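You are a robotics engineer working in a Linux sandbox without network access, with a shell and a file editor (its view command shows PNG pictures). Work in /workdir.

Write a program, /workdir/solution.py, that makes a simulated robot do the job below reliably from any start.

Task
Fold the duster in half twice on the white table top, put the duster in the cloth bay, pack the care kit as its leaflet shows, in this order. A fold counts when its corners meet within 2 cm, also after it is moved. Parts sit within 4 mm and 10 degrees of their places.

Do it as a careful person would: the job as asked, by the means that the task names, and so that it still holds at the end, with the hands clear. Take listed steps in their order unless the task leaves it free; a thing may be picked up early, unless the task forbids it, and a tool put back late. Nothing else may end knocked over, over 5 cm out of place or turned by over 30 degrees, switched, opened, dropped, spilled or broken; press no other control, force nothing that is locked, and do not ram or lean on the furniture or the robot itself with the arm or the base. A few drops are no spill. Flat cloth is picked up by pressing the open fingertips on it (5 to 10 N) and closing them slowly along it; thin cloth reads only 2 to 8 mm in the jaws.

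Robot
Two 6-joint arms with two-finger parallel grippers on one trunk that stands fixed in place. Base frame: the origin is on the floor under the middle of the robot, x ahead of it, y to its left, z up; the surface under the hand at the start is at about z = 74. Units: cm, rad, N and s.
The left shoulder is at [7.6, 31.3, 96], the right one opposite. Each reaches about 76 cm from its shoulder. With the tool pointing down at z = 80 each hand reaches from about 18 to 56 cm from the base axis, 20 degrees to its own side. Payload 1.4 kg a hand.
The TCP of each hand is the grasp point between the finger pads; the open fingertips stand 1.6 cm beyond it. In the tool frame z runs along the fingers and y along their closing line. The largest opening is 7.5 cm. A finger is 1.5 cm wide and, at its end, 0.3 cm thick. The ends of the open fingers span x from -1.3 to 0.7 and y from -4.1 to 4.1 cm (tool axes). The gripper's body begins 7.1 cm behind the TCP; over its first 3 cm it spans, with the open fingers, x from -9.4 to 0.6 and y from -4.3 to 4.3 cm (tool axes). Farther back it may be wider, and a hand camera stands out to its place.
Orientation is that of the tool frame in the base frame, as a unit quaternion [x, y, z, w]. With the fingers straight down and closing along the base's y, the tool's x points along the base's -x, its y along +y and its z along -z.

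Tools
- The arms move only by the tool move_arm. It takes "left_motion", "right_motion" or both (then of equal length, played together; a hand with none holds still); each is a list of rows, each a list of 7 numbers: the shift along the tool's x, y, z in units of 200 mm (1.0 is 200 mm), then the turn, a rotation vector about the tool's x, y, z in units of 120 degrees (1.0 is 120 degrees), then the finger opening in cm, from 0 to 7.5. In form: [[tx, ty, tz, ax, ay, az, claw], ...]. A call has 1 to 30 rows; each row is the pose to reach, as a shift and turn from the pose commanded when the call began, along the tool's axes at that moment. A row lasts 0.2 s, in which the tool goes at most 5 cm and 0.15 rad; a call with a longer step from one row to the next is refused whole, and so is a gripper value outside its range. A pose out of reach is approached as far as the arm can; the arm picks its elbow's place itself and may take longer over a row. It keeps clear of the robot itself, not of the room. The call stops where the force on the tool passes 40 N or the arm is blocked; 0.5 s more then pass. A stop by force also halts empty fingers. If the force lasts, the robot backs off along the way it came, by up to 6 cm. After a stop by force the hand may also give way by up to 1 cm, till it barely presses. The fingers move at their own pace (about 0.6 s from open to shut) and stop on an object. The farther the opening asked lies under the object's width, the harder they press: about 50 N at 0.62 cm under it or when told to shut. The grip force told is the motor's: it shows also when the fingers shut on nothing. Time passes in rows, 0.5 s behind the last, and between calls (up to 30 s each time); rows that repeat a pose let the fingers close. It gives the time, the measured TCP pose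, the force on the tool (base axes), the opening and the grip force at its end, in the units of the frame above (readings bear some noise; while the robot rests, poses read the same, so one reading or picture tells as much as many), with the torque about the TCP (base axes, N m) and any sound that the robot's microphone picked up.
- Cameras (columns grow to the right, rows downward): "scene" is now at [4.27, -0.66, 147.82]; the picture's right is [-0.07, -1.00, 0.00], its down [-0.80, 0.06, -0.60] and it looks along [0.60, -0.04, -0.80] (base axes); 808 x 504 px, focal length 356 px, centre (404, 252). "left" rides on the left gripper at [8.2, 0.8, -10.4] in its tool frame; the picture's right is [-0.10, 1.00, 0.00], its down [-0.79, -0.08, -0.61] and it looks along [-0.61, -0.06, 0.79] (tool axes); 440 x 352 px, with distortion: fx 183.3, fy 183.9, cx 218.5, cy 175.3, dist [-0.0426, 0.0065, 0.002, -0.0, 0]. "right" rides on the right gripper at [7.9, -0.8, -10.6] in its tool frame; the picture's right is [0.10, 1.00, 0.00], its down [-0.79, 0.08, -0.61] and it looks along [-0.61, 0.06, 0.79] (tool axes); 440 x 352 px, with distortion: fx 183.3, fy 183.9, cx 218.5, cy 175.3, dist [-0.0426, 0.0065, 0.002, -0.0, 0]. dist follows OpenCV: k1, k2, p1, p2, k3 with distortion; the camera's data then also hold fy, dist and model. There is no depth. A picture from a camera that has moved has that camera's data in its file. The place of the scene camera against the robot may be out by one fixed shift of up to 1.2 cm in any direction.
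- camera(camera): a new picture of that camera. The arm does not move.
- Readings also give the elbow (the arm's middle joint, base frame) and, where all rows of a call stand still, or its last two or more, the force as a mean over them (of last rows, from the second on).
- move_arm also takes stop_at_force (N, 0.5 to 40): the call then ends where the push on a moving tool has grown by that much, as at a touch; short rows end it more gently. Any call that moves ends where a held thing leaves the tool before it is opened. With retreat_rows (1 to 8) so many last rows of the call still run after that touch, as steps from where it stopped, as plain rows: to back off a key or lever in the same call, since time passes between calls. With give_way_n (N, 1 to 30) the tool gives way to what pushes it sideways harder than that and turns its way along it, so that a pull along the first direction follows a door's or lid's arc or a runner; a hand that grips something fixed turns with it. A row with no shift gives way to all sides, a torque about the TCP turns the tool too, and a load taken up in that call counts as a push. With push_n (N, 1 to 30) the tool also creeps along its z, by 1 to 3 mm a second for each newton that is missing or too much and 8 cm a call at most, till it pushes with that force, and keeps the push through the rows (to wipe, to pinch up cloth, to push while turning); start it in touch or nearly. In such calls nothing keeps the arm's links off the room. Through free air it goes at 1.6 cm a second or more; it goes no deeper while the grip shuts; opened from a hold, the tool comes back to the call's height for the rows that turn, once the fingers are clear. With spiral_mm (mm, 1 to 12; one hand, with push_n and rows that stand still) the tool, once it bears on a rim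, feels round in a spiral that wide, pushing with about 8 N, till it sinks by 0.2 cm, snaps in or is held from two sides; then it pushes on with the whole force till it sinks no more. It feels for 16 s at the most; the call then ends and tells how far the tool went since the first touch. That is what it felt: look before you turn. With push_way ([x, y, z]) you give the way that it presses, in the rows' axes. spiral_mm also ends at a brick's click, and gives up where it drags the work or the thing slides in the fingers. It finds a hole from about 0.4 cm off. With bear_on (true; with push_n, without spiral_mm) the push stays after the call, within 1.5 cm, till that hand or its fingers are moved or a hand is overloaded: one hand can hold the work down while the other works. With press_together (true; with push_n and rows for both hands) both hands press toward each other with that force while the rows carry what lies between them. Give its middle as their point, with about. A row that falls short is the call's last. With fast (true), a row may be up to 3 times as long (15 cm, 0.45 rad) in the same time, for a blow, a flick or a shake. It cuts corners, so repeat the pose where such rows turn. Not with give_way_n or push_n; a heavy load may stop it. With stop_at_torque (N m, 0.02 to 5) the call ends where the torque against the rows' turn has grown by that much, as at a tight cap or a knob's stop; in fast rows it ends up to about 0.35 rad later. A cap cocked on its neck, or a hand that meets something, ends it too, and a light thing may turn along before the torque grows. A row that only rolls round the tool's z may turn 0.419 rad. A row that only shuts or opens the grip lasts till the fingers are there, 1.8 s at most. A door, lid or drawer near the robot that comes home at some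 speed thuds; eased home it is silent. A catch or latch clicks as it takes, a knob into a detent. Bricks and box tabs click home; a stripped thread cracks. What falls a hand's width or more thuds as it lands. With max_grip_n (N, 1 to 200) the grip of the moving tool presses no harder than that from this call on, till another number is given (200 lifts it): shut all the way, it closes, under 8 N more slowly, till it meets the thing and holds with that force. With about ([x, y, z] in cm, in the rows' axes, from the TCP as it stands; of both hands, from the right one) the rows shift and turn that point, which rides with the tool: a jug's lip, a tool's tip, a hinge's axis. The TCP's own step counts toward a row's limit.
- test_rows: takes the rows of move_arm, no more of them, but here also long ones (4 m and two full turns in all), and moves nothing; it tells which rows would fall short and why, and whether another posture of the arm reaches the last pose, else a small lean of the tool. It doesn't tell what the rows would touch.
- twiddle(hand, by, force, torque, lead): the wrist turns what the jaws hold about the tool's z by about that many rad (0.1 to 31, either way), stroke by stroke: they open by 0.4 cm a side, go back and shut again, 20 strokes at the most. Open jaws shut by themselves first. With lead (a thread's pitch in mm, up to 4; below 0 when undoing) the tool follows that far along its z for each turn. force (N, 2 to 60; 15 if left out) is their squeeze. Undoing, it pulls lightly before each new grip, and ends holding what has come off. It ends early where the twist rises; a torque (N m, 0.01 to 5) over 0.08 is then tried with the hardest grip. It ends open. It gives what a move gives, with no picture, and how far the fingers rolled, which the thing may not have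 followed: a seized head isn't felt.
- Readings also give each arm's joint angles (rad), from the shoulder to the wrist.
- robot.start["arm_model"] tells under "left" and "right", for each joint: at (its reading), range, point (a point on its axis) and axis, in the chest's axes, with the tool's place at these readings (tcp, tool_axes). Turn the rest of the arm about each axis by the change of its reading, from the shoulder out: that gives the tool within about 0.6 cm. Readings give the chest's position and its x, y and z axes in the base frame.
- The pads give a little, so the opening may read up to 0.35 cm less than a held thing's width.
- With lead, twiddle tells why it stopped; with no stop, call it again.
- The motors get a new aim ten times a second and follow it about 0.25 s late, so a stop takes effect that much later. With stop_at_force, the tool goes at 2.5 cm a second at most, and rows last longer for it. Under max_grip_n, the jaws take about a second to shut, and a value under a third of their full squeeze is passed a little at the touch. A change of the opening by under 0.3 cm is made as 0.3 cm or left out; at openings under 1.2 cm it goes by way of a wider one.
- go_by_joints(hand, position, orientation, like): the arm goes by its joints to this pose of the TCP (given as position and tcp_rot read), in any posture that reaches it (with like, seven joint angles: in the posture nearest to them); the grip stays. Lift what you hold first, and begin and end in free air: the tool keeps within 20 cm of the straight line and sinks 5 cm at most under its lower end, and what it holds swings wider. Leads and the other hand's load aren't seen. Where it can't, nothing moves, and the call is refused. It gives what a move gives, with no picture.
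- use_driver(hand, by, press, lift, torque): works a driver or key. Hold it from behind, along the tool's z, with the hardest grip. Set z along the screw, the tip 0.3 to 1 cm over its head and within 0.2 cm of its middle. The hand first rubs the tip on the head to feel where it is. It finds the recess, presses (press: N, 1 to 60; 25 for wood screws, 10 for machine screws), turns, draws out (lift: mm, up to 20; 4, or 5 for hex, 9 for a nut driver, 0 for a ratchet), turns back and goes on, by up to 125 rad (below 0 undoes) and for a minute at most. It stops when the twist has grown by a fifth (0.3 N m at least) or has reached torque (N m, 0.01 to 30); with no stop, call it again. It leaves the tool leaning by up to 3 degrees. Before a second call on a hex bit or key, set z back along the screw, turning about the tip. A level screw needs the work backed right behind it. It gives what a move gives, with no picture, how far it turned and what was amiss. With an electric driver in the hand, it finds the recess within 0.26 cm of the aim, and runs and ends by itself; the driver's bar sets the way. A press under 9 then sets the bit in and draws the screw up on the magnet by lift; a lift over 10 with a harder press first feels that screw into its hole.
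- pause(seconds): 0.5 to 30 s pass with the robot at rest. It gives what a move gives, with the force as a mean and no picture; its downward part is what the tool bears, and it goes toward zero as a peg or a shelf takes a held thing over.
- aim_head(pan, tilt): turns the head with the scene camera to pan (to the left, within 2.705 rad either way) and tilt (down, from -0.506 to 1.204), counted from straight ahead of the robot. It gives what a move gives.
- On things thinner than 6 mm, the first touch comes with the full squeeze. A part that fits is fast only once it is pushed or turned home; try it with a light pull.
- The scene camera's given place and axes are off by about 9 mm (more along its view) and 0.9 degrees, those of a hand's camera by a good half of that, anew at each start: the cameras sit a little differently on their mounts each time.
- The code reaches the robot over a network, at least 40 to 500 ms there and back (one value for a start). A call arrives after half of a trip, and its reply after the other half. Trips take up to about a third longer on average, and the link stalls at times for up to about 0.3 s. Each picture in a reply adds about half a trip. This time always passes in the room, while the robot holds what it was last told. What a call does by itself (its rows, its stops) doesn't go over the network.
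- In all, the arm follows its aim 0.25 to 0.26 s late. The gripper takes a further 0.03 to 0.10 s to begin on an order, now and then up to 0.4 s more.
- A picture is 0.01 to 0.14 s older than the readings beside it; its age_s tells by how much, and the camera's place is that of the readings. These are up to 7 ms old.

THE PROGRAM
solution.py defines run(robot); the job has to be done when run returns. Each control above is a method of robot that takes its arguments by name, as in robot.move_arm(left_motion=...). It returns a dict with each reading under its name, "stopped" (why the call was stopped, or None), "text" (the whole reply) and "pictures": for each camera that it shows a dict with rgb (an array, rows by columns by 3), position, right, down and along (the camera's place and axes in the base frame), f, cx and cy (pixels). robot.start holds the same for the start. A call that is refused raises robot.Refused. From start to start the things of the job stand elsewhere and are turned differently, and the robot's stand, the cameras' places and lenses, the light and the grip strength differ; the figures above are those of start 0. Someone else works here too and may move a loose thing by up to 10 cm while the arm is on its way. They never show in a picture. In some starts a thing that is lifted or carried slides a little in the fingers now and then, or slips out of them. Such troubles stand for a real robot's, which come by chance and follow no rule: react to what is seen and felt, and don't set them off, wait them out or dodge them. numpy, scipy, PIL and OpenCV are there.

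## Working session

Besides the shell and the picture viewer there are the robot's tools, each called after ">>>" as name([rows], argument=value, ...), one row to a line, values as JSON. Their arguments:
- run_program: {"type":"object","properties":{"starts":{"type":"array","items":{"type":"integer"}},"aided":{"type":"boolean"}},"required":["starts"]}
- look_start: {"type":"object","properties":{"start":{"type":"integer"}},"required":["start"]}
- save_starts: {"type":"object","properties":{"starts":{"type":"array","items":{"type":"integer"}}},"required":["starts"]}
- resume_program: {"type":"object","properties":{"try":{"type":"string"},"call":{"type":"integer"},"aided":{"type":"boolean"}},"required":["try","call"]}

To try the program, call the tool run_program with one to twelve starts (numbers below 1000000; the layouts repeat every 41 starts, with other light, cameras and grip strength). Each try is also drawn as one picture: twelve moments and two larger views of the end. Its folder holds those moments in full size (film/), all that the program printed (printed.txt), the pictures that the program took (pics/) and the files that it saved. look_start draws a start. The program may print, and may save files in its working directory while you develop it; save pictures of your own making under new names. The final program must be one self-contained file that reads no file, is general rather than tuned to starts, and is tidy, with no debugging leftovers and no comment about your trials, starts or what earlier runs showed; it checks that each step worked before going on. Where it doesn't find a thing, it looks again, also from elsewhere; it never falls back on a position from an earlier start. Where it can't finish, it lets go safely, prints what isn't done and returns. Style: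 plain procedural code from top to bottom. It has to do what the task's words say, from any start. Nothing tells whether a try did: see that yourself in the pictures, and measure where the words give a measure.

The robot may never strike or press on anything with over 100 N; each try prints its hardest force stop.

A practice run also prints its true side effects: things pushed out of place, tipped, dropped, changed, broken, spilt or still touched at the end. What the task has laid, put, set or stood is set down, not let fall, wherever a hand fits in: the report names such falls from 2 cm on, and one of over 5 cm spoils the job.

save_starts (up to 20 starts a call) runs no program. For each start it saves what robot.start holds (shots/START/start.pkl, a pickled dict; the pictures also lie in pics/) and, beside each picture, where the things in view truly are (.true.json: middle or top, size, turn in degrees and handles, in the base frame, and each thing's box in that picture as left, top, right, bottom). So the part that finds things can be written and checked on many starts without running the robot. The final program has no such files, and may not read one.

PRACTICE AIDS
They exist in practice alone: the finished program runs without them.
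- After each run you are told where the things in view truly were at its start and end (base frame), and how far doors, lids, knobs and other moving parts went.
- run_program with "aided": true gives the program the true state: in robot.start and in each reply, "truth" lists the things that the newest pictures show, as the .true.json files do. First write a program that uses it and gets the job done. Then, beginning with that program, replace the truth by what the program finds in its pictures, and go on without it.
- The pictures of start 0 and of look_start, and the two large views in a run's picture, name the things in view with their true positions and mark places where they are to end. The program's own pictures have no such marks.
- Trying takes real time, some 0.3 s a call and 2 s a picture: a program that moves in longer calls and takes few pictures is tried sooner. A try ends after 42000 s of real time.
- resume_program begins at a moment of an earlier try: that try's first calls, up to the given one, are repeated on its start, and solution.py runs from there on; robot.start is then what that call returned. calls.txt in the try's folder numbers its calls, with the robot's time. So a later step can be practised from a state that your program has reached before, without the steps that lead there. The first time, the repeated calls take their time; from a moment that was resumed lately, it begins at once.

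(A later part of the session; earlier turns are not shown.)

View /tmp/m.png

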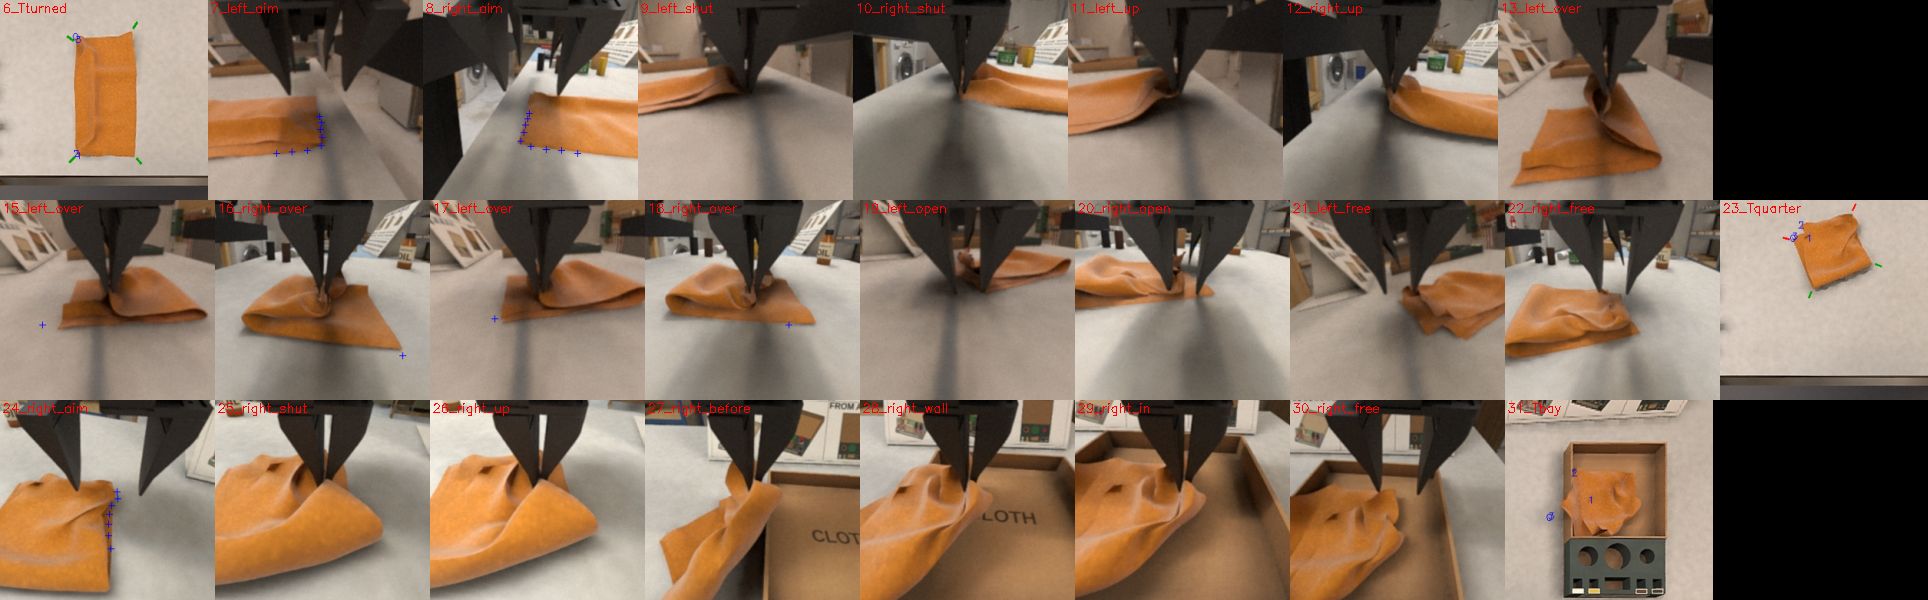

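```bash
cd /workdir; wc -l dev/*.py
```

```text
   381 dev/a_core.py
   155 dev/b_cal.py
   304 dev/c_see.py
    37 dev/cl0.py
   193 dev/cl1.py
   151 dev/cl2.py
   152 dev/core0.py
   268 dev/core1.py
    11 dev/crop.py
   665 dev/d_parts.py
    32 dev/dbg0.py
    39 dev/dbg1.py
    44 dev/dbg2.py
    40 dev/dbg3.py
     7 dev/dz.py
    37 dev/e1.py
    18 dev/e10.py
    18 dev/e11.py
    14 dev/e2.py
     8 dev/e3.py
     7 dev/e4.py
    27 dev/e5.py
    21 dev/e6.py
    31 dev/e7.py
    18 dev/e8.py
    29 dev/e9.py
   512 dev/e_cloth.py
   317 dev/e_cloth_old.py
    48 dev/f1.py
    57 dev/f2.py
     9 dev/g0.py
    31 dev/g1.py
    23 dev/g2.py
    19 dev/g3.py
     7 dev/g4.py
    45 dev/g5.py
   133 dev/h0.py
    12 dev/h1.py
     8 dev/h2.py
     6 dev/h3.py
     5 dev/h4.py
    29 dev/k1.py
    16 dev/k10.py
    26 dev/k11.py
    23 dev/k12.py
    75 dev/k2.py
    17 dev/k3.py
    15 dev/k4.py
    30 dev/k5.py
    36 dev/k6.py
    43 dev/k7.py
    30 dev/k8.py
    49 dev/k9.py
    11 dev/m16.py
    16 dev/mm.py
    15 dev/multi.py
    20 dev/p1.py
    44 dev/p2.py
    19 dev/p3.py
     9 dev/p4.py
    12 dev/p5.py
    20 dev/p6.py
    28 dev/p7.py
    12 dev/p8.py
    19 dev/show.py
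    19 dev/t2.py
    70 dev/t3.py
    39 dev/t4.py
    20 dev/t5.py
    42 dev/t6.py
    23 dev/t7.py
    20 dev/t8.py
    13 dev/t9.py
     5 dev/t_ik.py
    21 dev/tops.py
    37 dev/vis0.py
     9 dev/zoom.py
  4871 total
```

```bash
cd /workdir; cat dev/a_core.py
```

```text
"""Folds the duster twice, puts it in the cloth bay and packs the care kit."""
import math
import re

import cv2
import numpy as np
from scipy.optimize import linear_sum_assignment
from scipy.spatial import cKDTree
from scipy.spatial.transform import Rotation

# Lengths are in cm and angles in rad. Poses are (position, axes) in the base frame, corrected by the calibration.
TABLE_Z = 74.0
OPEN = 7.5
UP = np.array([0.0, 0.0, 1.0])
SIDE = {"left": 1.0, "right": -1.0}
TIP = np.array([0.0, 0.0, 1.6])
FINGERS_DOWN = np.diag([-1.0, 1.0, -1.0])

# The arms' build: a yaw joint on a column, three pitch joints, a side joint and a roll joint.
# The columns stand on a plate, given by its front left top corner.
BASE = {"left": np.array([6.0, 30.0, 96.0]), "right": np.array([6.0, -30.0, 96.0])}
PLATE = np.array([16.3, 46.0, 86.0])
WRIST_IN_TOOL = np.array([-4.4, 0.0, -16.64])
UPPER, FORE, WRIST_LINK, SHOULDER_OUT, FORE_BEND = 26.4, 25.22, 7.39, 2.0, 0.2404
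LOW = np.array([-2.58, -1.53, 0.55, -1.535, -1.535, -2.059])
HIGH = np.array([2.58, 2.05, 3.054, 1.535, 1.535, 2.059])

S = {}


class Failed(Exception):
    """A step could not be done."""


# ---------------------------------------------------------------- geometry

def rot(v):
    return cv2.Rodrigues(np.array(v, float))[0]


def rotvec(m):
    return Rotation.from_matrix(m).as_rotvec()


def norm(v):
    return float(np.linalg.norm(v))


def unit(v):
    v = np.asarray(v, float)
    return v / (np.linalg.norm(v, axis=-1, keepdims=True) + 1e-12)


def wrap(angle, period=2 * math.pi):
    return (angle + period / 2) % period - period / 2


def at(xy, z):
    return np.array([xy[0], xy[1], z], float)


def heading(angle):
    return np.array([math.cos(angle), math.sin(angle)])


def angle_of(v):
    return math.atan2(v[1], v[0])


def left_of(v):
    return np.array([-v[1], v[0]])


def chain(a, b):
    return a[0] + a[1] @ b[0], a[1] @ b[1]


def inverse(a):
    return -a[1].T @ a[0], a[1].T


def raised(pose, height):
    return pose[0] + UP * height, pose[1]


def turned(pose, angle):
    return pose[0], pose[1] @ rot([0, 0, angle])


def nudged(pose, change):
    return pose[0] + change[:3], rot(change[3:6]) @ pose[1]


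def robust_fit(errors, x, spread, scales):
    """Finds the x near zero (within about spread) that makes most of the errors small; scales narrow down."""
    x, spread = np.array(x, float), np.asarray(spread, float)
    for scale in scales:
        error = errors(x)
        slope = np.stack([(errors(x + 1e-5 * step) - error) / 1e-5 for step in np.eye(len(x))], 1)
        change = np.zeros(len(x))
        for _ in range(6):
            weighted = slope.T / (scale ** 2 + (error + slope @ change) ** 2)
            change = -np.linalg.solve(weighted @ slope + np.diag(spread ** -2), weighted @ error + x / spread ** 2)
        x += change
    return x


# ---------------------------------------------------------------- the arms' kinematics

def tool(yaw=0.0, pitch=0.0, roll=0.0):
    """Fingers down, then leaning towards the heading yaw by pitch; they close across that heading."""
    return rot([0, 0, yaw]) @ rot([0, -pitch, 0]) @ rot([roll, 0, 0]) @ FINGERS_DOWN


def bearing(hand, p):
    return angle_of(np.asarray(p, float)[:2] - BASE[hand][:2])


def wrist_axes(angles):
    return rot([0, angles[0] - math.pi, 0]) @ rot([angles[1], 0, 0]) @ FINGERS_DOWN @ rot([0, 0, angles[2]])


def wrist_angles(hand, p, R):
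    local = rot([0, 0, -bearing(hand, p + R @ WRIST_IN_TOOL)]) @ R
    z = local[:, 2]
    link = unit([z[0], 0, z[2]])
    x = np.array([link[2], 0, -link[0]])
    return np.array([math.atan2(link[0], link[2]) % (2 * math.pi), math.asin(np.clip(z[1], -1, 1)),
                     math.atan2(np.cross(x, local[:, 0]) @ z, x @ local[:, 0])])


def wrist_pose(hand, p, angles):
    local = wrist_axes(angles)
    across = -(local @ WRIST_IN_TOOL)[1] / max(norm((p - BASE[hand])[:2]), 1e-6)
    return rot([0, 0, bearing(hand, p) - math.asin(np.clip(across, -1, 1))]) @ local


def joints_for(hand, p, R):
    w = p + R @ WRIST_IN_TOOL - BASE[hand]
    aim, side, roll = wrist_angles(hand, p, R)
    out = norm(w[:2]) - WRIST_LINK * math.sin(aim) - SHOULDER_OUT
    high = w[2] - WRIST_LINK * math.cos(aim)
    bend = math.acos(np.clip((out ** 2 + high ** 2 - UPPER ** 2 - FORE ** 2) / (2 * UPPER * FORE), -1, 1))
    shoulder = math.atan2(out, high) - math.atan2(FORE * math.sin(bend), UPPER + FORE * math.cos(bend))
    elbow = bend + FORE_BEND
    return np.array([angle_of(w), shoulder, elbow, wrap(aim - shoulder - elbow), side, roll])


def pose_for(hand, q):
    links = ((UPPER, q[1]), (FORE, q[1] + q[2] - FORE_BEND), (WRIST_LINK, q[1] + q[2] + q[3]))
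    wrist = [SHOULDER_OUT + sum(size * math.sin(a) for size, a in links), 0,
             sum(size * math.cos(a) for size, a in links)]
    turn = rot([0, 0, q[0]])
    R = turn @ wrist_axes([q[1] + q[2] + q[3], q[4], q[5]])
    return BASE[hand] + turn @ wrist - R @ WRIST_IN_TOOL, R


def true_pose(hand, read):
    """Where the tool really is when the motors read this pose."""
    fix = S["fix"][hand]
    return chain(chain(fix["base"], pose_for(hand, joints_for(hand, *read) + fix["joints"])), fix["tool"])


def motor_joints(hand, p, R):
    fix = S["fix"][hand]
    return joints_for(hand, *chain(chain(inverse(fix["base"]), (p, R)), inverse(fix["tool"]))) - fix["joints"]


def margin(hand, p, R):
    """How far the nearest joint is from its limit at this pose; below zero it is out of reach."""
    q = motor_joints(hand, p, R)
    return float(min((q - LOW).min(), (HIGH - q).min()))


# ---------------------------------------------------------------- moving

def note(reply):
    S["last"] = reply
    for hand in SIDE:
        S["read"][hand] = (np.array(reply[hand + "_position"], float),
                           Rotation.from_quat(reply[hand + "_tcp_rot"]).as_matrix())
        S["pose"][hand] = true_pose(hand, S["read"][hand])
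    return reply


def resync(*hands):
    """Takes the pose that a hand has reached as the one commanded."""
    for hand in hands:
        S["sent"][hand], S["aim"][hand] = S["read"][hand], S["pose"][hand]


def gap(hand):
    return S["last"][hand + "_finger_gap"]


def row_of(step, opening):
    return [float(v) for v in (*step[0] / 20, *rotvec(step[1]) / math.radians(120), opening)]


def play(frames, **options):
    """Runs rows given as {hand: (position, axes, opening)}; tells whether all of them ran in full."""
    for first in range(0, len(frames), 30):
        chunk = frames[first:first + 30]
        motions, sent = {}, {}
        for hand in chunk[0]:
            motions[hand + "_motion"] = []
            for p, R, opening in (frame[hand] for frame in chunk):
                sent[hand] = pose_for(hand, motor_joints(hand, p, R))
                motions[hand + "_motion"].append(row_of(chain(inverse(S["sent"][hand]), sent[hand]), opening))
        reply = note(S["robot"].move_arm(**motions, **options))
        whole = not reply["stopped"] and "hand out of reach" not in reply["text"]
        for hand, (p, R, opening) in chunk[-1].items():
            S["grip"][hand], S["sent"][hand], S["aim"][hand] = opening, sent[hand], (p, R)
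            if not whole or "push_n" in options or norm(p - S["pose"][hand][0]) > 6:
                resync(hand)
        if not whole:
            print("   PLAY", reply["stopped"], [l for l in reply["text"].split("\n") if "out of reach" in l])  # DEV
            return False
    return True


def rows_through(frames, step=4.6):
    """Fills in rows between frames so that no hand passes the limits of a row."""
    last = {hand: S["aim"][hand] for hand in frames[0]}
    rows = []
    for frame in frames:
        turns = {hand: rotvec(last[hand][1].T @ frame[hand][1]) for hand in frame}
        count = max(1, *(math.ceil(max(norm(frame[hand][0] - last[hand][0]) / step, norm(turns[hand]) / 0.135))
                         for hand in frame))
        for share in np.arange(1, count + 1) / count:
            rows.append({hand: (last[hand][0] + (p - last[hand][0]) * share,
                                last[hand][1] @ rot(turns[hand] * share), opening)
                         for hand, (p, _, opening) in frame.items()})
        last = {hand: frame[hand][:2] for hand in frame}
    return rows


def reachable_pose(hand, p, angles):
    """The pose with these wrist angles, the fingers leaning outwards as much as the reach needs."""
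    for lean in np.arange(0, 1.5, 0.02):
        R = wrist_pose(hand, p, angles - [lean, 0, 0])
        if margin(hand, p, R) > 0.02:
            return R
    return wrist_pose(hand, p, angles)


def frames_along(ways, step=4.0):
    """Frames that take each hand through its list of (position, axes); the hands pass their way points together."""
    last = {hand: (S["aim"][hand][0], wrist_angles(hand, *S["aim"][hand])) for hand in ways}
    frames = []
    for goals in zip(*ways.values()):
        goals = {hand: (p, wrist_angles(hand, p, R)) for hand, (p, R) in zip(ways, goals)}
        count = max(1, *(math.ceil(max(norm(p - last[hand][0]) / step, np.abs(a - last[hand][1]).max() / 0.115))
                         for hand, (p, a) in goals.items()))
        for share in np.arange(1, count + 1) / count:
            frame = {}
            for hand, (p, angles) in goals.items():
                p0, angles0 = last[hand]
                between = p0 + (p - p0) * share
                frame[hand] = (between, reachable_pose(hand, between, angles0 + (angles - angles0) * share),
                               S["grip"][hand])
            frames.append(frame)
        last = goals
    return frames


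def travel(ways, step=4.0, **options):
    return play(rows_through(frames_along(ways, step)), **options)


def accepted(hand, poses):
    """Asks the robot whether the hand could take the last two of these poses without meeting the robot itself."""
    steps = (chain(inverse(S["sent"][hand]), pose_for(hand, motor_joints(hand, *pose))) for pose in poses)
    text = S["robot"].test_rows(**{hand + "_motion": [row_of(step, S["grip"][hand]) for step in steps]})["text"]
    short = re.search(r"fall short: row ([\d, ]+)", text)
    return not short or max(int(row) for row in re.findall(r"\d+", short.group(1))) < len(poses) - 1


def has_room(hand, pose, spare=0.7):
    """Whether the hand keeps clear of the robot's own body at this pose, with some room to spare."""
    p, R = pose
    return p[0] > 30 or accepted(hand, [(p + [10, 0, 8], R), (p + [0, 0, 3], R), (p - [spare, 0, 0], R)])


def with_room(hand, pose):
    """The same pose, moved as far ahead as it takes to clear the robot's own body."""
    return next(moved for moved in ((pose[0] + [ahead, 0, 0], pose[1]) for ahead in range(0, 32, 2))
                if has_room(hand, moved))


def straight(hand, p, R=None, step=3.0, rest=0, **options):
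    """Moves in a straight line without changing the lean for the sake of reach."""
    frame = {hand: (np.asarray(p, float), S["aim"][hand][1] if R is None else R, S["grip"][hand])}
    return play(rows_through([frame], step) + [frame] * rest, **options)


def set_grip(hands, openings, **options):
    return play([{hand: (*S["aim"][hand], opening) for hand in hands} for opening in openings], **options)


def park(*hands):
    """Lifts the hands and takes them to the sides, out of the scene camera's way."""
    ways = {}
    for hand in hands:
        p, R = S["aim"][hand]
        rest = (np.array([22.0, 52.0 * SIDE[hand], 100.0]), tool(0.9 * SIDE[hand], 0.1))
        if norm(p - rest[0]) > 3:
            up = with_room(hand, (at(p, max(p[2], 94.0)), R))
            ways[hand] = [up, (np.array([max(up[0][0], 30.0), up[0][1], up[0][2]]), R) if abs(p[1]) < 44 else up, rest]
    if ways and not travel(ways):
        for hand, way in ways.items():
            travel({hand: [(S["aim"][hand][0] + [6, 0, 3], S["aim"][hand][1]), way[-1]]})


# ---------------------------------------------------------------- cameras

def camera_of(shot):
    axes = np.array([shot["right"], shot["down"], shot["along"]], float).T
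    return {"pose": (np.array(shot["position"], float), Rotation.from_matrix(axes).as_matrix()),
            "f": np.array([shot["f"], shot.get("fy", shot["f"])], float),
            "c": np.array([shot["cx"], shot["cy"]], float),
            "dist": np.array(shot.get("dist", np.zeros(5)), float), "rgb": np.asarray(shot["rgb"], np.uint8)}


def raw_picture(name):
    reply = S["robot"].camera(camera=name)
    S["truth"] = {t["name"]: t for t in reply.get("truth", [])}  # DEV
    return dict(camera_of(reply["pictures"][name]), name=name, gap=gap(name) if name in SIDE else None)


def calibrated(cam):
    """The same picture with the camera's true pose; of a hand's camera also with the tool's pose at that moment."""
    fix = S["fix"][cam["name"]]
    if cam["name"] == "scene":
        return dict(cam, pose=nudged(cam["pose"], fix))
    held_at = true_pose(cam["name"], chain(cam["pose"], inverse(fix["told mount"])))
    return dict(cam, pose=chain(held_at, fix["mount"]), tool=held_at)


def picture(name):
    return calibrated(raw_picture(name))


def distort(xy, k):
    x, y = xy[..., 0], xy[..., 1]
    r2 = np.minimum(x * x + y * y, 3.5)
    radial = 1 + r2 * (k[0] + r2 * (k[1] + r2 * k[4]))
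    return np.stack([x * radial + 2 * k[2] * x * y + k[3] * (r2 + 2 * x * x),
                     y * radial + k[2] * (r2 + 2 * y * y) + 2 * k[3] * x * y], -1)


def project(cam, points):
    q = (np.asarray(points, float) - cam["pose"][0]) @ cam["pose"][1]
    return distort(q[..., :2] / np.maximum(q[..., 2:], 0.01), cam["dist"]) * cam["f"] + cam["c"]


def sights(cam, pixels):
    """The unit rays through these pixels in the camera's own axes."""
    seen = (np.asarray(pixels, float) - cam["c"]) / cam["f"]
    xy = seen.copy()
    for _ in range(8):
        xy += seen - distort(xy, cam["dist"])
    return unit(np.concatenate([xy, np.ones_like(xy[..., :1])], -1))


def on_plane(cam, pixels, z):
    p, R = cam["pose"]
    rays = sights(cam, pixels) @ R.T
    return p + rays * ((z - p[2]) / np.minimum(rays[..., 2], -1e-3))[..., None]


def sample(image, pixels, outside=None):
    """The image's values at these pixels; beyond its border outside, or else the border's."""
    pixels = np.clip(pixels, -1e4, 1e4).astype(np.float32)
    flat = pixels.reshape(-1, 2)
    padded = np.zeros((-(-len(flat) // 256) * 256, 2), np.float32)
    padded[:len(flat)] = flat
    border = cv2.BORDER_REPLICATE if outside is None else cv2.BORDER_CONSTANT
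    values = cv2.remap(image, padded.reshape(-1, 256, 2), None, cv2.INTER_LINEAR, borderMode=border,
                       borderValue=[outside or 0] * 4)
    return values.reshape(-1, *image.shape[2:])[:len(flat)].reshape(pixels.shape[:-1] + image.shape[2:])
```

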